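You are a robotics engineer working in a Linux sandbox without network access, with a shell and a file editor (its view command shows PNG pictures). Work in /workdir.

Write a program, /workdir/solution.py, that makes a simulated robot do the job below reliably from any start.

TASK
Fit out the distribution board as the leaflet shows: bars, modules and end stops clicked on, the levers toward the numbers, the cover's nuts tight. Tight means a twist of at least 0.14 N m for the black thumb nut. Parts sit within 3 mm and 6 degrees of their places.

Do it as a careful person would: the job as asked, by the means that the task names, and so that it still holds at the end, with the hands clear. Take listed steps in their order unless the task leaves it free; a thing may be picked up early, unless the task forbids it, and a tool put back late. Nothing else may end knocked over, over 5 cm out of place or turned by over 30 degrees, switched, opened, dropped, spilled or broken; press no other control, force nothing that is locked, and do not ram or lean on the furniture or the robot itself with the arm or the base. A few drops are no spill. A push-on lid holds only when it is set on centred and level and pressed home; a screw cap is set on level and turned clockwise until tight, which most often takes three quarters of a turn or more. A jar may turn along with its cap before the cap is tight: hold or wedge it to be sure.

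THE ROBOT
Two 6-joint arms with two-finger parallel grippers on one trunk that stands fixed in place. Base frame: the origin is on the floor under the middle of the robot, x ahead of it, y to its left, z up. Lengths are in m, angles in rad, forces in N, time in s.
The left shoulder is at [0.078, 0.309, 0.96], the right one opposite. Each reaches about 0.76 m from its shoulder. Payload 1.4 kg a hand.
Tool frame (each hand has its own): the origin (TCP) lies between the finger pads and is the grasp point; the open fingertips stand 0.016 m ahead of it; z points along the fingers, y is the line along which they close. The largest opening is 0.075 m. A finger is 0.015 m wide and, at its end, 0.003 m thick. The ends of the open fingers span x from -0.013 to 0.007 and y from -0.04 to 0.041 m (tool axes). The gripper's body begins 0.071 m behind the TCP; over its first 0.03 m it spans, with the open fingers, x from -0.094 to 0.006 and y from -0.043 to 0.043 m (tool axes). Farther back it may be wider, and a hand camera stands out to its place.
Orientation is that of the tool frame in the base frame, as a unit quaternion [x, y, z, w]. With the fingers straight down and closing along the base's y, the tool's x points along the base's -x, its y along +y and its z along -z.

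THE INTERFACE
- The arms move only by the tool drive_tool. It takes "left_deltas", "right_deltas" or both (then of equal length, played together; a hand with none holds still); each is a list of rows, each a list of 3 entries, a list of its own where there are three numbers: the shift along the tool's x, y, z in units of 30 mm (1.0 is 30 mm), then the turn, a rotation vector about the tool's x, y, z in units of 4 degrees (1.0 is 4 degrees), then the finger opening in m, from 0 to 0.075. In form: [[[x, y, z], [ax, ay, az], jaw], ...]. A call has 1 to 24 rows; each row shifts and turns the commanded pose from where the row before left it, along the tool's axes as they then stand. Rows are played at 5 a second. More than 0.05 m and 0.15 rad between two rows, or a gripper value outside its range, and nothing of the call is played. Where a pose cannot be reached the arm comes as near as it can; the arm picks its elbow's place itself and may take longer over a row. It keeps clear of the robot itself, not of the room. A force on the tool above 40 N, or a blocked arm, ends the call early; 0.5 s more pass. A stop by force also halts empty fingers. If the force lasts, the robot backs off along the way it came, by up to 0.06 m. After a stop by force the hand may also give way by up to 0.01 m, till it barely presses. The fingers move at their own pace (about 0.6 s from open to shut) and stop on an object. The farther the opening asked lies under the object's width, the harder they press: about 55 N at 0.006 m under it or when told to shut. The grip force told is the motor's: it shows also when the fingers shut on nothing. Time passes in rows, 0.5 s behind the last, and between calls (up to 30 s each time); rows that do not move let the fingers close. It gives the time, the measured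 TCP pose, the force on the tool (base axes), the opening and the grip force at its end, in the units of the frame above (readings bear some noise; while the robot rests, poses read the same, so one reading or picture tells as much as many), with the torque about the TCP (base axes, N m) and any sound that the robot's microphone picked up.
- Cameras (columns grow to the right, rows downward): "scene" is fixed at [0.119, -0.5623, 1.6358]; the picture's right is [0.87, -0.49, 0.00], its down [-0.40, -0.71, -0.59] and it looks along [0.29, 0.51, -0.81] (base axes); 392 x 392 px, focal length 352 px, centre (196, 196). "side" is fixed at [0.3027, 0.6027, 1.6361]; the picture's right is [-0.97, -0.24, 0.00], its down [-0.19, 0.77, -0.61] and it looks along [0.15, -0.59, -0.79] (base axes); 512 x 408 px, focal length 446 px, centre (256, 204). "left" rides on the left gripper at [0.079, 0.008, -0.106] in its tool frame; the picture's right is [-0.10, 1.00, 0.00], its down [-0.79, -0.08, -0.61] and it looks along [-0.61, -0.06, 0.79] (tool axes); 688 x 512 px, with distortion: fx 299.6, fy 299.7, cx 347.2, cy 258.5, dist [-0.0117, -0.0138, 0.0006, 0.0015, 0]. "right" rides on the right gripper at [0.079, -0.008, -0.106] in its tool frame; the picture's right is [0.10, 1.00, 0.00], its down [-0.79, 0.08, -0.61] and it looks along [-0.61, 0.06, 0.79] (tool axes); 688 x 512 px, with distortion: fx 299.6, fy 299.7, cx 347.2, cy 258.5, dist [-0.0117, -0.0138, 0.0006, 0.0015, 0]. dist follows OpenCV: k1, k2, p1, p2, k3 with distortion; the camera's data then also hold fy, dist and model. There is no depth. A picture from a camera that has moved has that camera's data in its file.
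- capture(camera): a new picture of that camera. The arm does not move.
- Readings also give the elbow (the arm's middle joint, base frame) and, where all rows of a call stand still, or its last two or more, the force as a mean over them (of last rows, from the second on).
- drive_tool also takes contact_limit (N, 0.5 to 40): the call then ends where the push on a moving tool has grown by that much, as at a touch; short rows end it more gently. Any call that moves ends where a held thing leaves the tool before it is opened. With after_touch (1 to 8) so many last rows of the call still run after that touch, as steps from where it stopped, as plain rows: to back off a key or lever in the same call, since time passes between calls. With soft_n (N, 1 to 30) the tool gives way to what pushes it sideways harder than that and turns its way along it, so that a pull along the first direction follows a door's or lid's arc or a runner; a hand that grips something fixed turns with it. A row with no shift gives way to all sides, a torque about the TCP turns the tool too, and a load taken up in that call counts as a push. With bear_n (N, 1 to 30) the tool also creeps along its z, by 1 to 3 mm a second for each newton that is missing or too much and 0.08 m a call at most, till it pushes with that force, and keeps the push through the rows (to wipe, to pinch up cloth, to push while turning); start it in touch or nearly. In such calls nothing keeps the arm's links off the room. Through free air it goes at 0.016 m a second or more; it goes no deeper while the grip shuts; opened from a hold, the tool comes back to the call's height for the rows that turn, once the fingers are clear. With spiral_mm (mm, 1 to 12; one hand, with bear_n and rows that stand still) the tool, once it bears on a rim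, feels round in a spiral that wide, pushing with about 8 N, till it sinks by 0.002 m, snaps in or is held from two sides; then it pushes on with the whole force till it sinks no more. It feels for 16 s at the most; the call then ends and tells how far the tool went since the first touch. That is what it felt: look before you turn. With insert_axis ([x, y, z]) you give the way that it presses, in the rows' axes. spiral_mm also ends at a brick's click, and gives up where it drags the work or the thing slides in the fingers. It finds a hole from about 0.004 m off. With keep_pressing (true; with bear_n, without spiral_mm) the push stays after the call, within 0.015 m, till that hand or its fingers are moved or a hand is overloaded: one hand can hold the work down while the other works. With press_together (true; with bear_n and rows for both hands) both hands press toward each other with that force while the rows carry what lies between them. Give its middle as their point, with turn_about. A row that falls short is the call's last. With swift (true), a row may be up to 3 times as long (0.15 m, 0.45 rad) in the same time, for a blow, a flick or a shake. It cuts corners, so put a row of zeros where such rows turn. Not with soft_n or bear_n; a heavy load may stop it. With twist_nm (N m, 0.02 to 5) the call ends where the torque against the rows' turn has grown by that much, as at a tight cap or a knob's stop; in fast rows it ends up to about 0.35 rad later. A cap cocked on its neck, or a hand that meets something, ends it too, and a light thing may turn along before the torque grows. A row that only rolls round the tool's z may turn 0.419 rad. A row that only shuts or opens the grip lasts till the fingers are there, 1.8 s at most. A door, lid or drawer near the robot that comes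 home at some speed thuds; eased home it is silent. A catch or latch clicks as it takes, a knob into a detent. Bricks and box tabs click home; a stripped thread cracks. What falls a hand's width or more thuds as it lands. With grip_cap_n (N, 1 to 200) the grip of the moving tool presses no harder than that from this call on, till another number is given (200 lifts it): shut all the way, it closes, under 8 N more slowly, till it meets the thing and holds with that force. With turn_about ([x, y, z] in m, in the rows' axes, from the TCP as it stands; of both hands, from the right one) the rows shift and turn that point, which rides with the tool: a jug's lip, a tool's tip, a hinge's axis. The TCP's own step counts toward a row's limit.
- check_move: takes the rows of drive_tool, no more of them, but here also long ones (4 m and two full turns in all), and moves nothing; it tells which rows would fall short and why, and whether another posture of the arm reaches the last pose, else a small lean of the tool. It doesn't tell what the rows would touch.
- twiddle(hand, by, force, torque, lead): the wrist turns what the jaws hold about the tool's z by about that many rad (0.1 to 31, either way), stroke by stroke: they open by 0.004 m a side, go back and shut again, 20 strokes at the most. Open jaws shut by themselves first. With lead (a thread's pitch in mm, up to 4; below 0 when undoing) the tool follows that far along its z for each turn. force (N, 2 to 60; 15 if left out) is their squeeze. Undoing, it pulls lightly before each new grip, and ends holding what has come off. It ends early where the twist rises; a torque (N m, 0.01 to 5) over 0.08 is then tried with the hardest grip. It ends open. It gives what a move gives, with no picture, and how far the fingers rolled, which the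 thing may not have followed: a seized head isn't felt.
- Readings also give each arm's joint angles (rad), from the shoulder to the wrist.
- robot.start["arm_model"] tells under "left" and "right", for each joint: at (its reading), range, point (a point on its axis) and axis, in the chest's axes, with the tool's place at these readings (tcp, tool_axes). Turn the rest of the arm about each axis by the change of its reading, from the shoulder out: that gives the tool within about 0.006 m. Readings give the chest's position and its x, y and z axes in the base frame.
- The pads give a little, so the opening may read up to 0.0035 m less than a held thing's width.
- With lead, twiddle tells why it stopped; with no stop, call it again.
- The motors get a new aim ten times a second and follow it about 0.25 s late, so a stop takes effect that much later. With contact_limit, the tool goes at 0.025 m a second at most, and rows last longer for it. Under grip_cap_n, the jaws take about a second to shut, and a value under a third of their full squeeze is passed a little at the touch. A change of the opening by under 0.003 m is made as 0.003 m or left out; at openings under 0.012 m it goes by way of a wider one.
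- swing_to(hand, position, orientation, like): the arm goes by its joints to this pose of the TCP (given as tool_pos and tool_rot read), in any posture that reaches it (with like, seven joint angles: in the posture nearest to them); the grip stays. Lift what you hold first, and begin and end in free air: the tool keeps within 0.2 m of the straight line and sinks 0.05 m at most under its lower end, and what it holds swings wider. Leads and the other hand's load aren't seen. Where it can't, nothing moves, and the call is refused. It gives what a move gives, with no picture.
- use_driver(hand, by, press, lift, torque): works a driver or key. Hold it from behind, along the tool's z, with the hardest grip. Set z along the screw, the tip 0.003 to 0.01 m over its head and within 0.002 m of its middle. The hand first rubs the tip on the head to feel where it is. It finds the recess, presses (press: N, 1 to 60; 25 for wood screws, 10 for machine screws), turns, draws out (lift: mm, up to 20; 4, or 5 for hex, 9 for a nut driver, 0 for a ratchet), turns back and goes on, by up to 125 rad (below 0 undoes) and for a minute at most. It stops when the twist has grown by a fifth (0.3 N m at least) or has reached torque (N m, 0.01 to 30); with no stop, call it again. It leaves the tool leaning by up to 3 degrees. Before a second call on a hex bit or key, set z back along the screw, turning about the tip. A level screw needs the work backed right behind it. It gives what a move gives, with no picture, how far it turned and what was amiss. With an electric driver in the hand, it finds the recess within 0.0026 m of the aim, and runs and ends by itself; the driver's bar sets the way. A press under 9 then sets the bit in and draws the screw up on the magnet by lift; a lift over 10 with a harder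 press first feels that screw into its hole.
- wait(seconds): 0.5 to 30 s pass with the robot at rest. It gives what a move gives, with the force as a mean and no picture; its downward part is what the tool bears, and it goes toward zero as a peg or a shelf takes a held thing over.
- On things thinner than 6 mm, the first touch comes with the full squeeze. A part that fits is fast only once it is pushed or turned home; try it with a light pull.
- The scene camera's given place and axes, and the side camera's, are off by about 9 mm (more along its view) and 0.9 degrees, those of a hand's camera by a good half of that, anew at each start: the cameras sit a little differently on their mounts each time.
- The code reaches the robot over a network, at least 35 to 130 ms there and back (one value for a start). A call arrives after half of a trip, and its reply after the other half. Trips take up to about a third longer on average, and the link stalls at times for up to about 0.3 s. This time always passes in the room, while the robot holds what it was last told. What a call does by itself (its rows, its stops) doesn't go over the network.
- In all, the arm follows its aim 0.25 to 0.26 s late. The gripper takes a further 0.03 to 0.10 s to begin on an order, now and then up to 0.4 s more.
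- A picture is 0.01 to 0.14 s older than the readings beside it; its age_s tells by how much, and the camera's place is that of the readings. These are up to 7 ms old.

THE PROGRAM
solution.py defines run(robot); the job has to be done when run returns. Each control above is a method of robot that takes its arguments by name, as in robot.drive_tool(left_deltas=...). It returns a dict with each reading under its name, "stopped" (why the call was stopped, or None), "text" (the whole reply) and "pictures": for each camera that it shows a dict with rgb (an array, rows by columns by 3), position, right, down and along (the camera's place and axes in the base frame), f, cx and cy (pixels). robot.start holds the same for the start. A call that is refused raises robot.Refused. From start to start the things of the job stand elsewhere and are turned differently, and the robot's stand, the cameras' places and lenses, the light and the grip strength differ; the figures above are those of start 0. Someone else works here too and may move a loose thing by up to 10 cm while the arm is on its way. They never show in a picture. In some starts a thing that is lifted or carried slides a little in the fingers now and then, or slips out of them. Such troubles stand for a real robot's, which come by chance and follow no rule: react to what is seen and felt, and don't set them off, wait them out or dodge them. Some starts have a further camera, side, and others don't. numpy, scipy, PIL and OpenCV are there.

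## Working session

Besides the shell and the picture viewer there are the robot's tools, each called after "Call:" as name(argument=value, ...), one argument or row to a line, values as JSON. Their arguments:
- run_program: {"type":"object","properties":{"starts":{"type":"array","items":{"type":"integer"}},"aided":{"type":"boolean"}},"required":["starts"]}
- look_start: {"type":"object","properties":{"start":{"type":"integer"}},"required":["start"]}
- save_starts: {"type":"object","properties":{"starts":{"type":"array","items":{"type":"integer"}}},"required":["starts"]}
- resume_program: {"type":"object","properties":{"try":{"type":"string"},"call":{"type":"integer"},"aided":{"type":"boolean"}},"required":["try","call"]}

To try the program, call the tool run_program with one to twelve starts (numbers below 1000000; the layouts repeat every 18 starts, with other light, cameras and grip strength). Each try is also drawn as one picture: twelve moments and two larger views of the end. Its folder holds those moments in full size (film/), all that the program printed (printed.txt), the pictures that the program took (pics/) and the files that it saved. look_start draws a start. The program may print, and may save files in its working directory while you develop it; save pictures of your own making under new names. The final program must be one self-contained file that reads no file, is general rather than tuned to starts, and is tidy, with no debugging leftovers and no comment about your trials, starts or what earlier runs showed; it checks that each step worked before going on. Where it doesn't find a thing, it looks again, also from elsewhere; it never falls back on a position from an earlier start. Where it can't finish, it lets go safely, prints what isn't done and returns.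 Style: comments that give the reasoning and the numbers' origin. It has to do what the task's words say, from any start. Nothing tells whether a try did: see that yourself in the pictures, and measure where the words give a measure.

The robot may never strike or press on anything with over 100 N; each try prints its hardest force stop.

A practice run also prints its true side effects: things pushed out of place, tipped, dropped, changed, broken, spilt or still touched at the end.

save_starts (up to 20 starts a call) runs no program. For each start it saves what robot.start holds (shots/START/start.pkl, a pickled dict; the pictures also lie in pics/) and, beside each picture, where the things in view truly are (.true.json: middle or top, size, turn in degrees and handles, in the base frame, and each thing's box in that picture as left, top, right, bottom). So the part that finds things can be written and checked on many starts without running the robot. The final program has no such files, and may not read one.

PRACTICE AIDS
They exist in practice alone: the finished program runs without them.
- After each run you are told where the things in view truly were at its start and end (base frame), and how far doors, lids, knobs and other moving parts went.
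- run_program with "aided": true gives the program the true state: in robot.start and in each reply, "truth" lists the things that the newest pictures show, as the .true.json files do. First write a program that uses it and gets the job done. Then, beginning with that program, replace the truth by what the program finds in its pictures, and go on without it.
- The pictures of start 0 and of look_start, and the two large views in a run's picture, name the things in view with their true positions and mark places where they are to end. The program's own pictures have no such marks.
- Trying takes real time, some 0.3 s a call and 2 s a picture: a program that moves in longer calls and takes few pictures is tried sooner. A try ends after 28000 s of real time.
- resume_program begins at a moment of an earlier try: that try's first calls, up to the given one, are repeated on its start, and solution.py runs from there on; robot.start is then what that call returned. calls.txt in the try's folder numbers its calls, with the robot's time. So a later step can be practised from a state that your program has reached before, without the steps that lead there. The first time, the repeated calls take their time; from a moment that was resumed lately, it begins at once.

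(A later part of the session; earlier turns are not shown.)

```bash
cd /workdir && cat src/a_geom.py src/b_solids.py src/c_models.py
```

```text
import math

import cv2
import numpy as np
from scipy.spatial import ConvexHull
from scipy.spatial.transform import Rotation

cv2.setNumThreads(1)
MM = 1e-3
DEG = math.pi / 180
X, Y, Z = np.eye(3)


# ---------------------------------------------------------------------------
# Poses (4 x 4 matrices). A twist is [shift, rotation vector] about a pivot.
# ---------------------------------------------------------------------------
def rx(a):
    c, s = math.cos(a), math.sin(a)
    return np.array([[1.0, 0, 0], [0, c, -s], [0, s, c]])


def ry(a):
    c, s = math.cos(a), math.sin(a)
    return np.array([[c, 0, s], [0, 1.0, 0], [-s, 0, c]])


def rz(a):
    c, s = math.cos(a), math.sin(a)
    return np.array([[c, -s, 0], [s, c, 0], [0, 0, 1.0]])


def skew(v):
    return np.array([[0, -v[2], v[1]], [v[2], 0, -v[0]], [-v[1], v[0], 0.0]])


def cross(a, b):
    return np.array([a[1] * b[2] - a[2] * b[1], a[2] * b[0] - a[0] * b[2], a[0] * b[1] - a[1] * b[0]])


def norm(v):
    return math.sqrt(float(np.dot(v, v)))


def unit(v):
    return np.asarray(v, float) / max(norm(v), 1e-12)


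def rot(v):
    a = norm(v)
    if a < 1e-12:
        return np.eye(3)
    k = skew(np.asarray(v) / a)
    return np.eye(3) + math.sin(a) * k + (1 - math.cos(a)) * k @ k


def rotvec(R):
    v = 0.5 * np.array([R[2, 1] - R[1, 2], R[0, 2] - R[2, 0], R[1, 0] - R[0, 1]])
    s, c = norm(v), 0.5 * (np.trace(R) - 1)
    if c < -0.9:
        return Rotation.from_matrix(R).as_rotvec()
    return v * (math.atan2(s, c) / s) if s > 1e-12 else v


def pose(p=(0, 0, 0), R=None):
    T = np.eye(4)
    T[:3, 3] = p
    if R is not None:
        T[:3, :3] = R
    return T


def inv(T):
    return pose(-T[:3, :3].T @ T[:3, 3], T[:3, :3].T)


def apply(T, P):
    return np.asarray(P) @ T[:3, :3].T + T[:3, 3]


def shifted(T, d):
    return pose(T[:3, 3] + d, T[:3, :3])


def twisted(T, twist, pivot=None):
    pivot = T[:3, 3] if pivot is None else pivot
    Q = rot(twist[3:])
    return pose(pivot + Q @ (T[:3, 3] - pivot) + twist[:3], Q @ T[:3, :3])


def twist_between(A, B):
    """The twist about A's origin that takes A to B."""
    return np.concatenate([B[:3, 3] - A[:3, 3], rotvec(B[:3, :3] @ A[:3, :3].T)])


def blend(A, B, s):
    return twisted(A, s * twist_between(A, B))


def frame(y, z):
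    """The rotation with the given y and z axes."""
    return np.column_stack([cross(y, z), y, z])


def heading(T, axis=0):
    return math.atan2(T[1, axis], T[0, axis])


# ---------------------------------------------------------------------------
# Shapes. Every thing is a set of convex solids, which serve for predicting
# its edges in a picture and for keeping clear of it.
# ---------------------------------------------------------------------------
# Rough colours in even light. Only the direction of the step from one colour
# to the next is used, so a colour cast does not matter.
COLOURS = {
    "wood": (165, 122, 72), "plastic": (200, 197, 189), "paper": (222, 220, 214), "rail": (150, 153, 158),
    "slot": (70, 70, 72), "black": (36, 36, 36), "grey": (108, 110, 112), "rib": (88, 92, 100),
    "red": (180, 38, 32), "yellow": (215, 170, 42), "blue": (48, 86, 170), "green": (50, 148, 68),
    "orange": (215, 95, 30), "copper": (185, 88, 38), "brass": (175, 140, 50), "steel": (170, 170, 170),
    "charcoal": (60, 60, 62), "tab": (135, 138, 145), "stand": (150, 108, 66), "finger": (52, 52, 52), "unknown": (128, 128, 128),
}
PAINT = {name: i for i, name in enumerate(COLOURS)}
PALETTE = np.array(list(COLOURS.values()), float)


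class Solid:
    """The convex hull of some points (given in mm, kept in m)."""

    def __init__(self, points, paint, print_only=False, smooth=False):
        self.corners = np.array(points, float) * MM
        self.paint, self.print_only, self.smooth = PAINT[paint], print_only, smooth
        planes = ConvexHull(self.corners / MM).equations
        self.planes = planes[np.unique(np.round(planes, 4) + 0.0, axis=0, return_index=True)[1]] * [1, 1, 1, MM]

    def edges(self):
        on = np.abs(self.corners @ self.planes[:, :3].T + self.planes[:, 3]) < 1e-7
        shared = on.T.astype(int) @ on
        for i, j in zip(*np.nonzero(np.triu(shared, 1) == 2)):
            a, b = self.corners[on[:, i] & on[:, j]]
            # A print has no thickness to speak of: its outline is that of its top.
            if not self.print_only or min(a[2], b[2]) > self.corners[:, 2].max() - 1e-7:
                yield a, b, i, j


def box(xs, ys, zs, paint, print_only=False):
    return Solid([(x, y, z) for x in xs for y in ys for z in zs], paint, print_only)


def decal(xs, ys, z, paint, layer=1):
    return box(xs, ys, (z - 0.01, z + 0.02 * layer), paint, True)


def rod(x, y, radius, zs, paint, sides=12, print_only=False):
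    ring = [(x + radius * math.cos(a), y + radius * math.sin(a)) for a in np.arange(sides) * 2 * math.pi / sides]
    return Solid([(u, v, z) for u, v in ring for z in zs], paint, print_only, True)


class Shape:
    def __init__(self, solids, spacing=3.0):
        self.solids = solids
        self.planes = np.vstack([s.planes for s in solids]).astype(np.float32)
        self.first = np.cumsum([0] + [len(s.planes) for s in solids])[:-1]
        self.paints = np.array([s.paint for s in solids])
        corners = np.vstack([s.corners for s in solids])
        self.low, self.high = corners.min(0), corners.max(0)
        self.lows = np.array([s.corners.min(0) for s in solids], np.float32)
        self.highs = np.array([s.corners.max(0) for s in solids], np.float32)
        self.middle, self.radius = (self.low + self.high) / 2, norm(self.high - self.low) / 2
        self.corners = np.vstack([s.corners for s in solids if not s.print_only])
        points, tangents, source = [], [], []
        for k, s in enumerate(solids):
            for a, b, i, j in s.edges():
                length = norm(b - a) / MM
                if length < (1.0 if s.smooth else 1.9):
                    continue
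                # Long edges get their samples farther apart: they would outvote the short ones.
                n = max(1, round(length / (spacing * max(1.0, math.sqrt(length / 40)))))
                for f in (np.arange(n) + 0.5) / n:
                    points.append(a + f * (b - a))
                    tangents.append(unit(b - a))
                    source.append((k, i, j))
        points = np.array(points)
        outside = self.depth(points) > -0.2 * MM
        self.points, self.tangents, self.source = points[outside], np.array(tangents)[outside], np.array(source)[outside]

    def depth(self, P):
        """Signed distance of points to the shape (negative inside; a little short near edges)."""
        d = np.asarray(P, np.float32) @ self.planes[:, :3].T + self.planes[:, 3]
        return np.maximum.reduceat(d, self.first, axis=1).min(1)

    def cast(self, origin, rays):
        """Distance, paint and normal where the rays first meet the shape."""
        slope = rays.astype(np.float32) @ self.planes[:, :3].T
        slope[slope == 0] = 1e-9
        t = -(self.planes[:, :3] @ origin.astype(np.float32) + self.planes[:, 3]) / slope
        entering = np.where(slope < 0, t, np.float32(-np.inf))
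        near = np.maximum.reduceat(entering, self.first, axis=1)
        far = np.minimum.reduceat(np.where(slope < 0, np.float32(np.inf), t), self.first, axis=1)
        near[(near > far) | (near < 0)] = np.inf
        k = near.argmin(1)
        dist = near[np.arange(len(k)), k]
        face = (entering == dist[:, None]).argmax(1)
        return dist, self.paints[k], self.planes[face, :3]


class Body:
    """A shape at a pose."""

    def __init__(self, shape, T):
        self.shape, self.T = shape, T

    def middle(self):
        return apply(self.T, self.shape.middle)


def cast(bodies, origin, rays, table):
    """What unit rays from one point meet first: distance, paint, normal and the body's index (-1: the table)."""
    normal = np.tile(table[:3, 2], (len(rays), 1))
    dist = ((table[:3, 3] - origin) @ table[:3, 2]) / np.minimum(rays @ table[:3, 2], -1e-3)
    paint, owner = np.full(len(rays), PAINT["wood"]), np.full(len(rays), -1)
    for k, body in enumerate(bodies):
        R, shape = body.T[:3, :3], body.shape
        o, d = (origin - body.T[:3, 3]) @ R, rays @ R
        d[d == 0] = 1e-9
        a, b = (shape.low - 1e-4 - o) / d, (shape.high + 1e-4 - o) / d
        enter, leave = np.minimum(a, b).max(1), np.maximum(a, b).min(1)
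        chosen = np.nonzero((enter <= leave) & (leave > 0) & (enter < dist))[0]
        for i in range(0, len(chosen), 1500):
            sel = chosen[i:i + 1500]
            t, p, n = shape.cast(o, d[sel])
            hit = t < dist[sel] + 1e-4 * (owner[sel] < 0)
            sel = sel[hit]
            dist[sel], paint[sel], normal[sel], owner[sel] = t[hit], p[hit], n[hit] @ R.T, k
    return dist, paint, normal, owner


def clearance(bodies, obstacles, enough=0.03):
    """The least gap between two sets of bodies, negative where they overlap; larger gaps than `enough` read as that."""
    least = enough
    for a in bodies:
        for b in obstacles:
            if norm(a.middle() - b.middle()) - a.shape.radius - b.shape.radius < least:
                relative = inv(b.T) @ a.T
                # Two convex solids that overlap have an edge of one inside the other.
                for points, shape in ((apply(relative, a.shape.points), b.shape), (apply(inv(relative), b.shape.points), a.shape)):
                    margin = max(least, 0.0)
                    points = points[((points > shape.low - margin) & (points < shape.high + margin)).all(1)]
                    if len(points):
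                        least = min(least, float(shape.depth(points).min()))
    return least


# ---------------------------------------------------------------------------
# The parts (mm, measured in close pictures). Each is given as it sits in the
# board: x away from the robot, y along the rail, origin under its middle.
# ---------------------------------------------------------------------------
WALL_TOP = 25.0
FOOT = 5.5  # height at which modules and end stops stand when on the rail
STUD_Y = 133.0
SEAT_BORDERS = (122, 108, 72, 36, 18, 0, -18, -36, -54, -72, -90, -108, -122)
BANDS = ("red", "black", "yellow", "blue", "blue", "red", "green", "red", "green")


def make_base():
    walls = (3, WALL_TOP)
    solids = [box((-80, 80), (-146, 146), (0, 3), "plastic"), box((76, 80), (-146, 146), walls, "plastic"),
              box((-80, -76), (-47.5, 47.5), walls, "plastic"), box((-17.5, 17.5), (-122, 122), (3, 10.5), "rail")]
    for s in (1, -1):
        solids += [box((-76, 76), (s * 142, s * 146), walls, "plastic"),
                   box((-80, -76), (s * 72.5, s * 146), walls, "plastic"),
                   box((s * 27, s * 33), (-119, 119), (3, FOOT), "plastic"),
                   box((53, 69), (s * 15, s * 109), (3, 12.4), "plastic"),
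                   rod(0, s * STUD_Y, 5.7, (3, 65), "plastic"), rod(0, s * STUD_Y, 3, (65, 76), "steel"),
                   rod(61, s * 24, 2.2, (12.4, 17.5), "plastic", 8), rod(61, s * 100, 2.2, (12.4, 17.5), "plastic", 8)]
    solids += [decal((-52, -44), ys, 3, band) for *ys, band in zip(SEAT_BORDERS[1:], SEAT_BORDERS[2:], BANDS)]
    solids += [decal((-3, 3), (a - 3, b + 3), 10.5, "slot") for a, b in zip(SEAT_BORDERS, SEAT_BORDERS[1:])]
    return Shape(solids)


def make_module(width, band):
    h = width / 2 - 0.2
    solids = [box((-42.5, 42.5), (-h, h), (5, 46), "plastic"), box((-22.5, 22.5), (-h, h), (46, 70), "plastic"),
              box((-42.5, -18), (-h, h), (0, 5), "plastic"), box((18, 42.5), (-h, h), (0, 5), "plastic")]
    if band:
        solids += [box((-18.7, -12.8), (3 - h, h - 3), (70, 76), band), decal((8, 21.3), (1 - h, h - 1), 70, band),
                   decal((-13, -3), (3 - h, h - 3), 70, "slot")]
        solids += [decal((s * 34.6, s * 38.4), (y - 4.4, y + 4.4), 46, "black")
                   for s in (1, -1) for y in ((0,) if width < 20 else (-9, 9))]
    return Shape(solids, 2.5)


def make_bar(colour):
    return Shape([box((-6, 6), (-44.5, 44.5), (0, 13.7), colour), box((-3.6, 3.6), (-40, 40), (13.7, 21), "brass")], 2.5)


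def make_busbar():
    solids = [box((-3, 3), (-62, 62), (7.4, 12.4), "copper")]
    solids += [box((-1, 1), (y - 3, y + 3), (0, 7.4), "copper") for y in range(-54, 55, 18)]
    solids += [box((-3, 3), (y - 8.8, y + 8.8), (12.4, 20.4), "tab") for y in (-40, 0, 40)]
    return Shape(solids, 2.0)


def make_cover():
    top = (40, 43)
    solids = []
    for s in (1, -1):
        solids += [box((s * 23.5, s * 80), (-146, 146), top, "plastic"),
                   box((-23.5, 23.5), (s * 108.5, s * 146), top, "plastic"),
                   box((s * 77, s * 80), (-146, 146), (0, top[0]), "plastic"),
                   box((-77, 77), (s * 143, s * 146), (0, top[0]), "plastic"),
                   box((s * 53.2, s * 59.4), (-70, 70), (top[1], 61), "rib"),
                   rod(0, s * STUD_Y, 3.3, (top[1] - 0.01, top[1] + 0.02), "slot", 10, True)]
        for layer, (paint, half, near, far) in enumerate((("black", 14.5, 39.5, 65.5), ("yellow", 11.5, 42.5, 64))):
            corners = ((far, 95 - half), (far, 95 + half), (near, 95))
            solids.append(Solid([(s * x, -s * y, top[1] + dz) for x, y in corners for dz in (-0.01, 0.02 + 0.02 * layer)],
                                paint, True))
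    return Shape(solids)


BASE, COVER, BUSBAR = make_base(), make_cover(), make_busbar()
STOP = Shape([box((-24, 24), (-5, 5), (5, 40), "grey"), box((-24, -18), (-5, 5), (0, 5), "grey"),
              box((18, 24), (-5, 5), (0, 5), "grey")], 2.0)
ENTRY = Shape([box((-7, -2.6), (-16, 16), (0, 22), "black"), box((2.6, 7), (-16, 16), (0, 22), "black"),
               box((-2.6, 2.6), (-12.2, 12.2), (0, 22), "black")], 2.0)
NUT = Shape([rod(0, 0, 11, (0, 14), "charcoal", 20)], 2.0)
REST = Shape([box((s * 1.7, s * 11), (-65, 65), (0, 12), "stand") for s in (1, -1)])


# A finger in slices: z, its back and front in x, and its thickness (tool frame, from its outline in the hand's camera).
FINGER_SLICES = ((16.5, -5, 6, 2.5), (7, -14.2, 7, 3.6), (-3, -21.4, 6.5, 5.6), (-15, -28, 7.2, 7.8),
                 (-29, -36.7, 7, 14.2), (-45, -50, 7, 21))


def make_finger(s, paint, pad=0.0):
    rings = [[(x, s * y, z + pad) for x in (back - pad, front + pad) for y in (0.45 - pad, 0.45 + thick + pad)]
             for z, back, front, thick in FINGER_SLICES]
    root = [(x, s * y, z) for x, z in ((9, -72), (9, -43), (-95, -46), (-95, -72)) for y in (-0.5, 26)]
    return Shape([Solid(a + b, paint) for a, b in zip(rings, rings[1:])] + [Solid(root, "unknown")], 2.5)


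def make_palm(side):
    """The gripper's body, the wrist and the camera, whose own front is left out so as not to block its view."""
    lens = pose((79, 8 * side, -106), ry(-37.5 * DEG))
    camera = apply(lens, [(x, y, z) for x in (-22, 22) for y in (-23, 23) for z in (-14, -30)])
    return Shape([box((-95, 10), (-47, 47), (-101, -50), "unknown"), rod(-44, 0, 35, (-205, -101), "unknown", 8),
                  Solid(camera, "unknown"), box((-15, 62), (-20, 20), (-140, -122), "unknown")], 7.0)


PAD = np.array([0, 0, 0.01])  # the middle of the pads at the fingertips
FINGERS = [make_finger(s, "finger") for s in (1, -1)]
FINGER_MASKS = [make_finger(s, "unknown", 0.8) for s in (1, -1)]
PALMS = {side: make_palm(side) for side in (1, -1)}


def fingers_at(shapes, T, jaw):
    return [Body(shape, T @ pose((0, s * jaw / 2, 0))) for s, shape in zip((1, -1), shapes)]


def hand_at(side, T, jaw):
    return fingers_at(FINGERS, T, jaw) + [Body(PALMS[side], T)]
```

```bash
cd /workdir && tail -n +100 runs/014_start0/log.txt; cat src/d_vision.py
```

```text
   [call 72 drive_tool] None {"left joints allow a turn about the tool's z of": [1.222, -2.967]}
12 off [0.6 0.2 0.5] turn [-0.2 -0.1  0.2] F [ 1.4 -0.1  7.3] w 44.4 [  0.777  36.169  25.249 -47.395 -10.133  -3.939]
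   [call 73 drive_tool] None {"left joints allow a turn about the tool's z of": [1.222, -2.967]}
13 off [0.6 0.3 0.4] turn [-0.2 -0.1  0.1] F [ 2.4 -0.9  8.5] w 44.4 [  1.522  38.719  27.232 -52.255  -8.392  -1.486]
   [call 74 drive_tool] None {"left joints allow a turn about the tool's z of": [1.222, -2.967]}
14 off [0.7 0.4 0.3] turn [-0.3 -0.1  0. ] F [ 2.8 -1.7 10. ] w 44.4 [  1.785  40.997  29.636 -57.009  -6.219  -1.109]
   [call 75 drive_tool] None {"left joints allow a turn about the tool's z of": [1.222, -2.967]}
15 off [0.8 0.4 0.2] turn [-0.3 -0.1  0. ] F [-1.4  1.7  9.2] w 44.4 [  1.853  42.72   33.459 -62.61   -6.177  -1.029]
   [call 76 drive_tool] None {"left joints allow a turn about the tool's z of": [1.222, -2.967]}
16 off [0.7 0.2 0.2] turn [-0.4 -0.1  0.1] F [ 2.3 -0.2  9.5] w 44.4 [  1.706  46.475  33.555 -65.244  -5.997  -2.853]
   [call 77 drive_tool] None {"left joints allow a turn about the tool's z of": [1.222, -2.967]}
17 off [ 0.3  0.1 -0. ] turn [-0.4  0.   0.1] F [ 4.5 -0.7 12. ] w 44.4 [  1.803  49.448  34.37  -69.761  -4.433  -2.995]
   [call 78 capture] None {'taken': ''}
   anchor 0.50/450 [ 0.05   0.145 -0.505] [ 0.045 -0.071  0.005]
   held red breaker edges 0.66/222 colours 0.73 shown 0.99 [ 0.006 -0.009 -0.059] [ 0.055 -0.129  0.009] sd [0.056 0.239 0.122]
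off [ 0.2 -0.   0.4] turn [-0.6  0.1  0.1] F [ 4.5 -0.7 12. ] w 44.4
wall 78 cpu 4


# ---------------------------------------------------------------------------
# Fitting shapes to the edges of a picture
# ---------------------------------------------------------------------------
# Steps of log colour are split into brightness and two hues. Shadows and wood
# grain change mostly the brightness, so the hues count for more.
TO_FEATURES = np.array([[1 / 3, 1 / 3, 1 / 3], [1.6, -1.6, 0], [0.8, 0.8, -1.6]])
DARK = 14.0  # grey levels added before taking logarithms, about the grain of a dark patch


class View:
    """A picture with the camera's lens and its believed pose."""

    def __init__(self, picture, T):
        self.rgb = np.asarray(picture["rgb"])
        self.smooth = cv2.GaussianBlur(self.rgb.astype(np.float32), (0, 0), 0.7)
        self.f = np.array([picture["f"], picture.get("fy", picture["f"])], float)
        # The given centre counts from the picture's corner, pixel indices from the first pixel's middle.
        self.centre = np.array([picture["cx"], picture["cy"]], float) - 0.5
        self.k = np.array(picture.get("dist", np.zeros(5)), float)
        self.size = np.array(self.rgb.shape[1::-1])
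        self.T = T
        self.hand = []  # bodies that ride with the camera
        self.blurred, self.chances = {}, None

    def logs(self, blur):
        if blur not in self.blurred:
            self.blurred[blur] = np.log(cv2.GaussianBlur(self.smooth, (0, 0), blur) + DARK).astype(np.float32)
        return self.blurred[blur]

    def distort(self, xy):
        x, y, k = xy[..., 0], xy[..., 1], self.k
        r2 = np.minimum(x * x + y * y, 4.0)
        s = 1 + r2 * (k[0] + r2 * (k[1] + r2 * k[4]))
        return np.stack([x * s + 2 * k[2] * x * y + k[3] * (r2 + 2 * x * x),
                         y * s + k[2] * (r2 + 2 * y * y) + 2 * k[3] * x * y], -1)

    def project(self, P):
        Q = (P - self.T[:3, 3]) @ self.T[:3, :3]
        return self.distort(Q[..., :2] / np.maximum(Q[..., 2:], 1e-3)) * self.f + self.centre

    def rays(self, uv):
        goal = (np.asarray(uv, float) - self.centre) / self.f
        xy = goal.copy()
        for _ in range(5):
            xy += goal - self.distort(xy)
        d = np.concatenate([xy, np.ones(xy.shape[:-1] + (1,))], -1) @ self.T[:3, :3].T
        return d / np.linalg.norm(d, axis=-1, keepdims=True)

    def inside(self, uv, border=3):
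        return ((uv >= border) & (uv <= self.size - 1 - border)).all(-1)

    def sample(self, uv, image=None):
        uv = np.asarray(uv, np.float32)
        return cv2.remap(self.smooth if image is None else image, uv[..., 0], uv[..., 1], cv2.INTER_LINEAR,
                         borderMode=cv2.BORDER_REPLICATE)


class Edges:
    """The samples of some bodies' edges that should show in a view, with the colour step expected at each."""

    def __init__(self, view, bodies, others, table, limit=450):
        P = np.vstack([apply(b.T, b.shape.points) for b in bodies])
        tangent = np.vstack([b.shape.tangents @ b.T[:3, :3].T for b in bodies])
        self.index = np.arange(len(P))
        eye = view.T[:3, 3]
        ray = P - eye
        reach = np.linalg.norm(ray, axis=1)
        ray /= reach[:, None]
        side = np.cross(ray, tangent)
        sine = np.linalg.norm(side, axis=1)
        keep = np.nonzero(view.inside(view.project(P), 5) & (sine > 0.25) & (ray @ view.T[:3, 2] > 0.3))[0]
        if len(keep) > 4 * limit:
            keep = keep[np.random.default_rng(0).permutation(len(keep))[:4 * limit]]
        P, tangent, ray, reach, side = P[keep], tangent[keep], ray[keep], reach[keep], side[keep] / sine[keep, None]
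        n = len(P)
        # Look half a pixel to either side of each sample.
        both = np.vstack([ray - side * 0.5 / view.f[0], ray + side * 0.5 / view.f[0]])
        dist, paint, normal, owner = cast(list(bodies) + list(others) + view.hand, eye, both, table)
        dist, paint, owner = dist.reshape(2, n), paint.reshape(2, n), owner.reshape(2, n)
        normal = normal.reshape(2, n, 3)
        slack = 1.0 * MM + 0.006 * reach
        mine = (owner >= 0) & (owner < len(bodies)) & (np.abs(dist - reach) < slack)
        visible = mine.any(0) & (dist.min(0) > reach - slack) & (paint != PAINT["unknown"]).all(0)
        # Light comes mostly from above, so tops are brighter than sides.
        shade = 0.68 + 0.32 * (normal @ table[:3, 2])
        look = np.log(PALETTE[paint] * shade[..., None] + DARK) @ TO_FEATURES.T
        step = look[1] - look[0]
        same = paint[0] == paint[1]
        corner = (np.einsum("ij,ij->i", normal[0], normal[1]) < 0.6) | (np.abs(dist[0] - dist[1]) > 3 * slack)
        size = np.linalg.norm(step, axis=1)
        # Where only the lighting tells two faces apart, or one is shiny, either may be the brighter.
        shiny = np.isin(paint, [PAINT["rail"], PAINT["steel"]]).any(0) & (paint != PAINT["slot"]).all(0)
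        self.unsigned = (size < 0.2) | shiny & (np.linalg.norm(step[:, 1:], axis=1) < 0.3)
        step[self.unsigned] = (0.15, 0, 0)
        chosen = np.nonzero(visible & (~same | corner & (paint[0] != PAINT["finger"])))[0]
        if len(chosen) > limit:
            chosen = chosen[np.random.default_rng(0).permutation(len(chosen))[:limit]]
        self.index, self.unsigned, self.step = keep[chosen], self.unsigned[chosen], step[chosen]
        self.P, self.side, self.tangent = P[chosen], side[chosen], tangent[chosen]
        self.paint = paint[:, chosen]
        self.size = np.linalg.norm(self.step, axis=1)
        self.weight = np.where(same[chosen] | self.unsigned, 0.4, 1.0)

    def __len__(self):
        return len(self.P)

    def in_picture(self, view, P):
        """Pixels of the samples, the edges' normals there and pixels per metre across them."""
        uv = view.project(P)
        along = view.project(P + 1e-4 * self.tangent) - uv
        along /= np.linalg.norm(along, axis=1, keepdims=True) + 1e-12
        normal = np.stack([-along[:, 1], along[:, 0]], 1)
        gain = np.einsum("ij,ij->i", view.project(P + 1e-4 * self.side) - uv, normal) / 1e-4
        return uv, normal * np.sign(gain)[:, None], np.abs(gain)

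    def strength(self, change):
        """How well measured steps of log colour (samples along the first axis) agree with the expected ones, -1 to 1."""
        shape = (len(self),) + (1,) * (change.ndim - 2)
        direction = (self.step / self.size[:, None]) @ TO_FEATURES
        s = np.einsum("i...k,ik->i...", change, direction.astype(np.float32))
        s = np.where(self.unsigned.reshape(shape), np.abs(s), s)
        return s / (np.abs(s) + (0.06 + 0.22 * self.size).reshape(shape))

    def measure(self, view, P, span):
        """Look across each edge for the step: offsets in pixels, their strengths, and the pixels per metre."""
        uv, normal, gain = self.in_picture(view, P)
        offsets = np.arange(-math.ceil(span) - 2, math.ceil(span) + 2.01, 0.5)
        line = uv[:, None] + offsets[:, None] * normal[:, None]
        along = normal[:, None, ::-1] * (1.1, -1.1)
        colour = (view.sample(line) + view.sample(line + along) + view.sample(line - along)) / 3
        logs = np.log(colour + DARK)
        score = self.strength(logs[:, 6:] - logs[:, :-6])
        offsets = offsets[3:-3]
        peak = (score[:, 1:-1] >= score[:, :-2]) & (score[:, 1:-1] > score[:, 2:])
        k = np.where(peak, score[:, 1:-1] * np.exp(-0.5 * (offsets[1:-1] / (0.8 * span)) ** 2), -1).argmax(1) + 1
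        rows = np.arange(len(k))
        found = np.where(peak[rows, k - 1] & view.inside(uv), np.maximum(score[rows, k], 0), 0)
        # Logarithms would pull a blurred edge toward its dark side: place it by the plain colours.
        jump = colour[rows, k + 6] - colour[rows, k]
        slope = np.einsum("ijk,ik->ij", colour[:, 2:] - colour[:, :-2], jump)
        window = k[:, None] + np.arange(0, 5)
        window = np.clip(window + (slope[rows[:, None], window].argmax(1) - 2)[:, None], 0, slope.shape[1] - 1)
        mass = slope[rows[:, None], window]
        mass = np.maximum(mass - 0.9 * np.maximum(mass.min(1, keepdims=True), 0), 0) + 1e-9
        place = (mass * window).sum(1) / mass.sum(1)
        return offsets[0] + 0.5 * (place - 2), found, gain


class Fit:
    """A rigid correction of some bodies: the move, its covariance about the pivot, and how well the edges agree."""

    def __init__(self, twist, pivot, covariance, score, count):
        self.twist, self.move = twist, twisted(np.eye(4), twist, pivot)
        self.covariance, self.score, self.count = covariance, score, count


def coarse_search(view, edges, pivot, prior):
    """Try moves drawn from the prior, narrowing on the best; gives the twist whose edges agree best."""
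    pick = np.random.default_rng(1).permutation(len(edges))[:140]
    few = object.__new__(Edges)
    few.__dict__ = {name: (value if name == "paint" else value[pick]) for name, value in edges.__dict__.items()}
    uv, normal, _ = few.in_picture(view, few.P)
    arm = few.P - pivot
    moves = [np.tile(e, (len(arm), 1)) for e in np.eye(3)] + [np.cross(e, arm) for e in np.eye(3)]
    flow = np.stack([(view.project(few.P + 1e-4 * m) - uv) / 1e-4 for m in moves], -1)
    # Modes of the prior, scaled so that a unit of each moves the picture by one pixel.
    root = np.linalg.cholesky(prior + 1e-14 * np.eye(6))
    _, spread, modes = np.linalg.svd(flow.reshape(-1, 6) @ root / math.sqrt(len(arm)), full_matrices=False)
    basis = root @ modes.T / spread
    if spread[0] < 1.5:
        return np.zeros(6)
    rng = np.random.default_rng(2)
    best = np.zeros((1, 6))
    for width, blur, count in ((1e9, 2.0, 900), (5.0, 1.5, 500), (2.5, 1.0, 300)):
        if width > 1e8 and spread[0] < 5:
            continue
        tries = best[rng.integers(len(best), size=count)]
        tries[len(best):] += rng.normal(size=(count - len(best), 6)) * np.minimum(1.2 * spread, width)
        tries[:len(best)] = best
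        at = uv[:, None] + np.einsum("ijk,nk->inj", flow @ basis, tries)
        logs = view.logs(blur)
        reach = (1.3 * blur + 0.5) * normal[:, None]
        change = view.sample(at + reach, logs) - view.sample(at - reach, logs)
        score = (few.strength(change) * view.inside(at, 1)).T @ few.weight / few.weight.sum()
        score -= 0.01 * ((tries / spread) ** 2).sum(1)
        best = tries[np.argsort(-score)[:8]]
    return basis @ best[0]


def fit(view, bodies, others, table, pivot, prior, carry=False, start=None, search=None):
    """Move the bodies as one so that their edges match the picture.

    prior is the covariance of the twist about the pivot. The search begins at the twist `start` and is as wide as the
    covariance `search`, if these are given. With carry, the doubt lies in the camera's pose, so the other bodies and
    the table move along.
    """
    twist = np.zeros(6) if start is None else start
    information = np.linalg.inv(prior + 1e-14 * np.eye(6))
    covariance, score, edges = prior, 0.0, []
    for stage, spans in enumerate(((), (5, 3.5), (2.5, 2, 2))):
        move = twisted(np.eye(4), twist, pivot)
        around = [Body(b.shape, move @ b.T) for b in others] if carry else others
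        edges = Edges(view, [Body(b.shape, move @ b.T) for b in bodies], around, move @ table if carry else table)
        if len(edges) < 8:
            return Fit(np.zeros(6), pivot, prior, 0.0, len(edges))
        if stage == 0:
            twist = twist + coarse_search(view, edges, pivot + twist[:3], prior if search is None else search)
        home = apply(inv(move), edges.P)
        for span in spans:
            P = apply(twisted(np.eye(4), twist, pivot), home)
            offset, found, gain = edges.measure(view, P, span)
            J = np.hstack([edges.side, np.cross(P - pivot - twist[:3], edges.side)]) * gain[:, None]
            step = np.zeros(6)
            for _ in range(4):
                # Errors of 0.6 px, shared by neighbouring samples, so that many count as at most 60.
                w = edges.weight * found ** 2 / (1 + ((offset - J @ step) / (0.3 * span)) ** 2) ** 2
                w *= 2.5 / 0.6 ** 2 * min(1.0, 60 / max(w.sum() * 2.5, 1))
                covariance = np.linalg.inv(J.T @ (J * w[:, None]) + information)
                step = covariance @ (J.T @ (w * offset) - information @ twist)
            twist = twist + step
            agree = np.minimum(found / 0.5, 1) * np.exp(-0.5 * ((offset - J @ step) / 0.9) ** 2)
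            score = float(agree @ edges.weight / edges.weight.sum())
    return Fit(twist, pivot, covariance, score, len(edges))


def spread(shift, turn, about=None, pivot=None):
    """Covariance of a twist about the pivot, from standard deviations (mm, degrees) of one about another point."""
    S = np.diag(np.concatenate([np.broadcast_to(shift, 3) * MM, np.broadcast_to(turn, 3) * DEG]) ** 2)
    return S if about is None else moved_covariance(S, about, pivot)


def moved_covariance(S, about, pivot):
    A = np.eye(6)
    A[:3, 3:] = -skew(pivot - about)
    return A @ S @ A.T


# ---------------------------------------------------------------------------
# Colours
# ---------------------------------------------------------------------------
# Each family: its paints, and the mean and spread of log(red/green), log(green/blue) and log brightness,
# once the picture is balanced on the wood.
FAMILIES = {
    "wood": (("wood", "stand"), (0.28, 0.45, 4.75), (0.06, 0.09, 0.35)),
    "white": (("plastic", "paper", "rail", "steel"), (0.06, 0.09, 5.2), (0.07, 0.1, 0.4)),
    "grey": (("grey", "tab", "rib", "slot"), (0.0, -0.01, 4.6), (0.06, 0.08, 0.3)),
    "black": (("black", "charcoal", "finger"), (0.05, 0.05, 3.65), (0.12, 0.14, 0.36)),
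    "red": (("red", "orange"), (1.0, 0.12, 4.5), (0.3, 0.15, 0.4)),
    "yellow": (("yellow", "brass"), (0.2, 1.0, 4.7), (0.1, 0.25, 0.5)),
    "blue": (("blue",), (-0.42, -0.5, 4.6), (0.18, 0.2, 0.5)),
    "green": (("green",), (-0.7, 0.5, 4.5), (0.28, 0.2, 0.5)),
    "copper": (("copper",), (0.64, 0.7, 4.35), (0.14, 0.2, 0.45)),
}
FAMILY = np.array([next((k for k, f in enumerate(FAMILIES.values()) if paint in f[0]), -1) for paint in COLOURS])
WOOD, WHITE, GREY, BLACK = range(4)


def colour_chances(view):
    """For each family, a picture of how well (0 to 255) each pixel suits it."""
    if view.chances is None:
        logs = np.log(view.smooth + 6)
        look = np.dstack([logs[..., 0] - logs[..., 1], logs[..., 1] - logs[..., 2], logs.mean(2)])
        _, wood, width = FAMILIES["wood"]
        few = np.ascontiguousarray(look[::4, ::4])
        wooden = (np.abs(few - wood) < (0.18, 0.22, 1.2)).all(2)
        if wooden.sum() > 300:
            usual = np.median(few[wooden], 0)
            # The light falls unevenly: the wood round about tells how bright it is at each place.
            share = cv2.GaussianBlur(wooden.astype(np.float32), (0, 0), 7)
            light = cv2.GaussianBlur((few[..., 2] - usual[2]) * wooden, (0, 0), 7) / (share + 0.03)
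            look += (wood - usual).astype(np.float32)
            look[..., 2] -= 0.8 * cv2.resize(light, tuple(view.size.tolist()))
        chances = np.array([(1 + (((look - np.float32(mean)) / np.float32(width)) ** 2).sum(2) / 12) ** -7.5
                            * np.float32(2e-3 / np.prod(width)) for _, mean, width in FAMILIES.values()])
        chances /= chances.sum(0) + 1e-4
        # White, grey and black differ only in brightness, which shade and sheen confuse.
        white, grey, black = chances[[WHITE, GREY, BLACK]]
        chances[[WHITE, GREY, BLACK]] = white + 0.7 * grey, grey + 0.5 * white + 0.3 * black, black + 0.6 * grey + 0.12 * white
        view.chances = (255 * chances).astype(np.uint8)
    return view.chances


def colour_match(view, body, others):
    """How well the colours in the body's outline agree with its paints (0 to 1), and how much of it shows (0 to 1)."""
    uv = view.project(apply(body.T, body.shape.corners))
    low, high = np.maximum(uv.min(0), -200), np.minimum(uv.max(0), view.size + 200)
    step = max(1.0, math.sqrt(max(np.prod(high - low), 1) / 1200))
    uv = np.mgrid[low[0]:high[0]:step, low[1]:high[1]:step].reshape(2, -1).T
    if len(uv) == 0 or (body.middle() - view.T[:3, 3]) @ view.T[:3, 2] < 0.02:
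        return 0.0, 0.0
    rays = view.rays(uv)
    alone = cast([body], view.T[:3, 3], rays, TABLE)[3] == 0
    uv, rays = uv[alone & view.inside(uv)], rays[alone & view.inside(uv)]
    _, paint, _, owner = cast([body] + list(others) + view.hand, view.T[:3, 3], rays, TABLE)
    uv, family = np.round(uv[owner == 0]).astype(int), FAMILY[paint[owner == 0]]
    if len(uv) == 0:
        return 0.0, 0.0
    # A small patch of colour tells as much as a larger white face: weigh each family by the root of its area.
    weight = 1 / np.sqrt(np.bincount(family)[family])
    return float(colour_chances(view)[family, uv[:, 1], uv[:, 0]] @ weight / weight.sum() / 255), len(uv) / alone.sum()
```

```bash
cd /workdir && cat src/e_kinematics.py src/f_calibration.py src/g_arm.py
```

```text
# ---------------------------------------------------------------------------
# The arm's geometry, as robot.start["arm_model"] gives it. The functions work
# on stacks of poses too. `side` is 1 for the left arm and -1 for the right.
# ---------------------------------------------------------------------------
UPPER_ARM, FOREARM, FOREARM_BEND = 0.264, math.hypot(0.245, 0.06), math.atan2(0.06, 0.245)
SHOULDER_OFFSET, WRIST_DROP = 0.02, 0.074
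WRIST = np.array([-0.044, 0, -0.1663])  # where the last two axes cross, in the tool frame
DOWN = np.diag([-1.0, 1, -1])  # the tool pointing straight down
LOWEST = np.array([-2.583, -1.536, 0.035, -1.536, 0.035, -2.059])
HIGHEST = np.array([3.019, 2.059, 3.054, 1.536, 3.107, 2.059])
TABLE_Z = 0.74
TABLE = pose((0, 0, TABLE_Z))


def shoulder(side):
    return np.array([0.06, 0.3 * side, 0.96])


def turns(axis, angles):
    """A stack of rotations about the x (0), y (1) or z (2) axis."""
    c, s = np.cos(angles), np.sin(angles)
    R = np.zeros(np.shape(angles) + (3, 3))
    i, j = (axis + 1) % 3, (axis + 2) % 3
    R[..., axis, axis], R[..., i, i], R[..., j, j], R[..., j, i], R[..., i, j] = 1, c, c, s, -s
    return R


def poses(p, R):
    T = np.zeros(np.broadcast_shapes(np.shape(p)[:-1], np.shape(R)[:-2]) + (4, 4))
    T[..., :3, :3], T[..., :3, 3], T[..., 3, 3] = R, p, 1
    return T


def chain(side, q):
    """The tool's pose, and a point on each joint's axis with that axis."""
    q = np.asarray(q, float)
    R1 = turns(2, -side * q[..., 0])
    R2 = R1 @ turns(1, q[..., 1])
    R3 = R2 @ turns(1, q[..., 2] - math.pi / 2)
    R4 = R3 @ turns(1, q[..., 3] - math.pi / 2)
    R5 = R4 @ turns(0, side * (q[..., 4] - math.pi / 2))
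    R6 = R5 @ turns(2, side * q[..., 5]) @ DOWN
    p2 = shoulder(side) + SHOULDER_OFFSET * R1[..., 0]
    p3 = p2 + UPPER_ARM * R2[..., 2]
    p4 = p3 + R3 @ np.array([0.245, 0, 0.06])
    p5 = p4 - WRIST_DROP * R4[..., 2]
    points = np.stack([p2 - SHOULDER_OFFSET * R1[..., 0], p2, p3, p4, p5, p5], -2)
    axes = np.stack([-side * R1[..., 2], R1[..., 1], R1[..., 1], R1[..., 1], side * R4[..., 0], side * R5[..., 2]], -2)
    return poses(p5 - R6 @ WRIST, R6), points, axes


def forward(side, q):
    return chain(side, q)[0]


def jacobian(side, q):
    """Twist of the tool, about the TCP, per radian of each joint."""
    T, points, axes = chain(side, q)
    return np.vstack([np.cross(axes, T[:3, 3] - points).T, axes.T])


def inverse(side, T, zeros=0.0):
    """Joint readings for the poses, and the room left: radians to the nearest limit or to a straight elbow."""
    R = T[..., :3, :3]
    w = T[..., :3, 3] + R @ WRIST - shoulder(side)
    swing = np.arctan2(w[..., 1], w[..., 0])
    M = turns(2, -swing) @ R @ DOWN
    pitch = np.arctan2(M[..., 0, 2], M[..., 2, 2])
    out = np.hypot(w[..., 0], w[..., 1]) - SHOULDER_OFFSET + WRIST_DROP * np.sin(pitch)
    up = w[..., 2] + WRIST_DROP * np.cos(pitch)
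    cosine = (out ** 2 + up ** 2 - UPPER_ARM ** 2 - FOREARM ** 2) / (2 * UPPER_ARM * FOREARM)
    bend = np.arccos(np.clip(cosine, -1, 1))
    q2 = np.arctan2(out, up) - np.arctan2(FOREARM * np.sin(bend), UPPER_ARM + FOREARM * np.cos(bend))
    q3 = bend + FOREARM_BEND
    q = np.stack([-side * swing, q2, q3, pitch + math.pi - q2 - q3,
                  math.pi / 2 + side * np.arcsin(np.clip(-M[..., 1, 2], -1, 1)),
                  side * np.arctan2(M[..., 1, 0], M[..., 1, 1])], -1) - zeros
    straight = np.maximum(cosine, np.cos(np.maximum(q[..., 2] - FOREARM_BEND, 0)))
    room = np.minimum(np.minimum(q - LOWEST, HIGHEST - q).min(-1), 3 * (1 - straight))
    return q, room


# ---------------------------------------------------------------------------
# Where the hands truly are. The motors' readings are off by degrees, so a
# Kalman filter learns each arm's errors, and the board's place, from pictures.
# ---------------------------------------------------------------------------
class Calibration:
    # For each arm: joint zeros (6), sag of three joints under the hand's weight (3), the twist of the shoulder (6)
    # and of the tool (6), and a remainder (6) that holds only near the posture in which it was seen.
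    ARM_SPREAD = np.concatenate([[0.035] * 6, [0.04, 0.06, 0.08], [4 * MM] * 3, [0.012] * 3, [1.5 * MM] * 3, [0.01] * 3,
                                 [0.7 * MM] * 3, [0.003] * 3])
    PART = {1: slice(3, 30), -1: slice(30, 57)}
    REMAINDER_REACH = 0.5  # rad of joint travel over which the remainder fades

    def __init__(self):
        # The state begins with the board's x, y and heading: somewhere in front of the robot, facing it.
        self.x = np.concatenate([[0.5], np.zeros(56)])
        self.P = np.diag(np.concatenate([[0.08, 0.15, 0.2], self.ARM_SPREAD, self.ARM_SPREAD]) ** 2)
        self.first_x, self.first_P = self.x.copy(), self.P.copy()
        self.seen_at = {1: np.zeros(6), -1: np.zeros(6)}

    def board(self):
        return pose((self.x[0], self.x[1], TABLE_Z), rz(self.x[2]))

    def fading(self, side, q):
        return math.exp(-0.5 * (norm(q - self.seen_at[side]) / self.REMAINDER_REACH) ** 2)

    def tool(self, side, q, x=None):
        """The true pose of the tool at these motor angles."""
        x = self.x[self.PART[side]] if x is None else x
        T, points, axes = chain(side, q)
        levers = np.cross(axes[1:4], apply(T, (-0.04, 0, -0.11)) - points[1:4]) @ -Z
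        T = forward(side, q + x[:6] + np.concatenate([[0], x[6:9] * levers, [0, 0]]))
        T = twisted(T, x[9:15], shoulder(side)) @ pose(x[15:18], rot(x[18:21]))
        return twisted(T, x[21:] * self.fading(side, q))

    def rough_motors(self, side, T):
        """Motor angles and room for a stack of true poses, good to a few millimetres."""
        x = self.x[self.PART[side]]
        stand = twisted(np.eye(4), x[9:15], shoulder(side))
        return inverse(side, inv(stand) @ T, x[:6] + np.concatenate([[0], x[6:9] * (0.4, 0.25, 0.03), [0, 0]]))

    def motors(self, side, T):
        """The motor angles that put the tool truly there, and the room left to the limits."""
        aim = T
        for _ in range(4):
            q, room = self.rough_motors(side, aim)
            miss = T @ inv(self.tool(side, q))
            if room < -0.1 or norm(apply(miss, T[:3, 3]) - T[:3, 3]) < 0.02 * MM:
                break
            aim = miss @ aim
        return q, room

    def move_to(self, side, q):
        """Let the remainder fade before a picture from a new posture is used."""
        keep, last = self.fading(side, q), np.arange(57)[self.PART[side]][21:]
        self.x[last] *= keep
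        self.P[last] *= keep
        self.P[:, last] *= keep
        self.P[last, last] += (1 - keep ** 2) * self.ARM_SPREAD[21:] ** 2 + (0.1 * self.ARM_SPREAD[21:]) ** 2
        self.seen_at[side] = q

    def sensitivity(self, side, q, pivot):
        """How the hand twists about the pivot with each unknown."""
        x = self.x[self.PART[side]]
        T = self.tool(side, q)
        H = np.zeros((6, 57))
        H[:, self.PART[side]] = np.array([twist_between(T, self.tool(side, q, x + 1e-6 * e)) for e in np.eye(27)]).T / 1e-6
        H[:3] -= skew(pivot - T[:3, 3]) @ H[3:]
        return H

    def board_sensitivity(self, pivot):
        H = np.zeros((6, 57))
        H[0, 0] = H[1, 1] = H[5, 2] = 1
        H[:3, 2] = cross(Z, pivot - self.board()[:3, 3])
        return H

    def learn(self, H, prior, twist, covariance):
        """Take over what a fit found, which began from the prior H P H' plus the doubt about the thing itself."""
        gain = self.P @ H.T @ np.linalg.inv(prior)
        self.x += gain @ twist
        self.P -= gain @ (prior - covariance) @ gain.T
        self.P = (self.P + self.P.T) / 2

    def refit(self, sightings):
        """Begin afresh from sightings of the board: (side, motor angles, its pose in the tool frame, covariance).

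        While the errors are still degrees, the filter's straight-line updates mislead it; solving for all at once does not.
        """
        remainders = np.r_[24:30, 51:57]
        self.x[remainders] = 0
        for _ in range(4):
            A = np.linalg.inv(self.first_P)
            b = A @ (self.first_x - self.x)
            pivot = self.board()[:3, 3]
            for side, q, seen, covariance in sightings:
                self.seen_at[side] = q
                H = self.board_sensitivity(pivot) - self.sensitivity(side, q, pivot)
                local = H[:, remainders]
                W = np.linalg.inv(covariance + local @ self.first_P[np.ix_(remainders, remainders)] @ local.T)
                H[:, remainders] = 0
                miss = twist_between(self.board(), self.tool(side, q) @ seen)
                A, b = A + H.T @ W @ H, b + H.T @ W @ miss
            self.P = np.linalg.inv(A)
            self.x += self.P @ b

    def fix_board(self):
        """From now on places count from where the board is believed to stand; the doubt passes to the arms."""
        self.P -= self.P[:, :3] @ np.linalg.solve(self.P[:3, :3], self.P[:3])


# ---------------------------------------------------------------------------
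# Moving an arm
# ---------------------------------------------------------------------------
ROW_SHIFT, ROW_TURN, ROWS_PER_CALL = 0.045, 0.135, 24  # a tenth under the limits of a row
WIDE_OPEN = 0.075
DRAG = np.array([4, 13, 10, 11, 8, 6]) * 1e-3  # rad by which each joint usually trails its command
FINEST = np.array([0.6, 0.7, 0.8, 1.5, 2, 3]) * 1e-3  # rad; smaller turns than these are not worth unsticking a joint


class Trouble(Exception):
    """A step did not go as planned; the caller looks again and retries."""


def camera_pose(picture):
    U, _, V = np.linalg.svd(np.column_stack([picture["right"], picture["down"], picture["along"]]))
    return pose(picture["position"], U @ V)


class Arm:
    def __init__(self, robot, name, calibration):
        self.robot, self.name, self.calibration = robot, name, calibration
        self.side = 1 if name == "left" else -1
        self.read(robot.start)
        self.mount = inv(forward(self.side, self.q)) @ camera_pose(robot.start["pictures"][name])
        self.aim = forward(self.side, self.q)  # the commanded pose, which the rows start from
        self.jaw = WIDE_OPEN
        self.held, self.grip = None, None  # the thing in the hand, and its pose in the tool frame
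        self.command = self.q.copy()
        # A joint stops short of its command by its friction over its stiffness: row 0 when turning up, row 1 when
        # turning down. It is measured anew at every slow move.
        self.lag = np.array([DRAG, -DRAG])
        self.other = None

    def read(self, reply):
        """The joint angles are told to about 1 mrad and the TCP to 0.1 mm: use both."""
        T = pose(reply[self.name + "_tool_pos"], Rotation.from_quat(reply[self.name + "_tool_rot"]).as_matrix())
        q = np.delete(reply[self.name + "_joint angles"], 2)
        weight = np.array([10.0, 10, 10, 1, 1, 1])
        J = jacobian(self.side, q) * weight[:, None]
        miss = twist_between(forward(self.side, q), T) * weight
        self.q = q + np.linalg.solve(J.T @ J + 0.3 * np.eye(6), J.T @ miss)
        self.width = reply[self.name + "_gripper_width"]
        self.force = np.array(reply[self.name + "_contact_force"])
        self.torque = np.array(reply[self.name + "_ft_torque"])

    def tool(self):
        return self.calibration.tool(self.side, self.q)

    def bodies(self, T=None, jaw=None):
        """The hand and what it holds, with the tool at T."""
        T = self.tool() if T is None else T
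        held = [Body(self.held.shape, T @ self.grip)] if self.held else []
        return hand_at(self.side, T, self.width if jaw is None else jaw) + held

    def set_jaw(self, opening, **options):
        self.jaw = min(opening, WIDE_OPEN)
        return play({self: [self.command]}, **options)

    def rows(self, commands, jaw):
        rows = []
        for q in commands:
            T = forward(self.side, q)
            step = inv(self.aim) @ T
            rows.append([(step[:3, 3] / 0.03).tolist(), (rotvec(step[:3, :3]) / (4 * DEG)).tolist(), float(jaw)])
            self.aim, self.command = T, q
        return rows

    def lead(self, path):
        """Commands that make the joints themselves follow a path of angles, and the way in which each turns last."""
        commands, command, at, way = [], self.command.copy(), self.q.copy(), np.zeros(6, int)
        for q in path:
            moves = (np.abs(q - at) > FINEST) | ((q - at) * way > 0)
            way = np.where(moves, np.sign(q - at), way).astype(int)
            at = np.where(moves, q, at)
            command = np.where(moves, q + np.where(way > 0, self.lag[0], self.lag[1]), command)
            commands.append(command)
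        return commands, way

    def follow(self, path, slow=False, **options):
        commands, way = self.lead(path)
        reply = play({self: commands}, **options)
        if slow and not reply["stopped"]:
            lag = np.clip((self.command - self.q) * way, -0.5 * DRAG, 2.5 * DRAG) * way
            self.lag = np.where([way > 0, way < 0], lag, self.lag)
        return reply

    def motors(self, T):
        q, room = self.calibration.motors(self.side, T)
        if room < 0.005:
            raise Trouble("the %s arm cannot reach there" % self.name)
        return q

    def line(self, T, step, start=None):
        """Joint angles along the straight line from where the tool is to the pose T, a step (m) apart."""
        start = self.tool() if start is None else start
        way = twist_between(start, T)
        count = max(1, math.ceil(max(norm(way[:3]), 0.2 * norm(way[3:])) / step))
        return [self.motors(blend(start, T, (k + 1) / count)) for k in range(count)]

    def settle(self, T, tolerance, point=(0, 0, 0), tries=6):
        """Nudge the joints until a point of the tool is within the tolerance of its goal; gives the miss."""
        for attempt in range(tries + 1):
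            tool = self.tool()
            miss = max(norm(apply(T, point) - apply(tool, point)), 0.04 * norm(twist_between(tool, T)[3:]))
            if DEBUG: print('   settle', (apply(tool, point) - apply(T, point)) / MM, (self.q - self.motors(T)) * 1e3, (self.command - self.q) * 1e3)
            if miss < tolerance or attempt == tries:
                return miss
            self.follow(self.line(T, 4 * MM) + [self.motors(T)], slow=True)

    def within_limits(self, commands):
        """The commands with further ones between them where a step would be too long for a row."""
        result, last, T = [], self.command, self.aim
        for q in commands:
            q = np.clip(q, np.maximum(LOWEST, (-9, -9, FOREARM_BEND + 0.03, -9, -9, -9)) + 0.005, HIGHEST - 0.005)
            count = 1
            while True:
                between = last + np.outer(np.arange(1, count + 1) / count, q - last)
                stack = [T] + list(forward(self.side, between))
                steps = np.array([twist_between(a, b) for a, b in zip(stack, stack[1:])])
                if np.linalg.norm(steps[:, :3], axis=1).max() < ROW_SHIFT and np.linalg.norm(steps[:, 3:], axis=1).max() < ROW_TURN:
                    break
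                count += 1
            result += list(between)
            last, T = q, stack[-1]
        return result

    def picture(self):
        return self.robot.capture(camera=self.name)["pictures"][self.name]


def play(commands, **options):
    """Send lists of joint commands, one for each row, to one arm or both at once; gives the last reply."""
    commands = {arm: arm.within_limits(qs) for arm, qs in commands.items()}
    length = max(len(qs) for qs in commands.values())
    calls = -(-length // ROWS_PER_CALL)
    for k in range(calls):
        part = range(k * length // calls, (k + 1) * length // calls)
        rows = {arm.name + "_deltas": arm.rows([qs[min(i, len(qs) - 1)] for i in part], arm.jaw)
                for arm, qs in commands.items()}
        arm = next(iter(commands))
        reply = arm.robot.drive_tool(**rows, **options)
        arm.read(reply)
        arm.other.read(reply)
        if reply["stopped"]:
            break
    return reply
```

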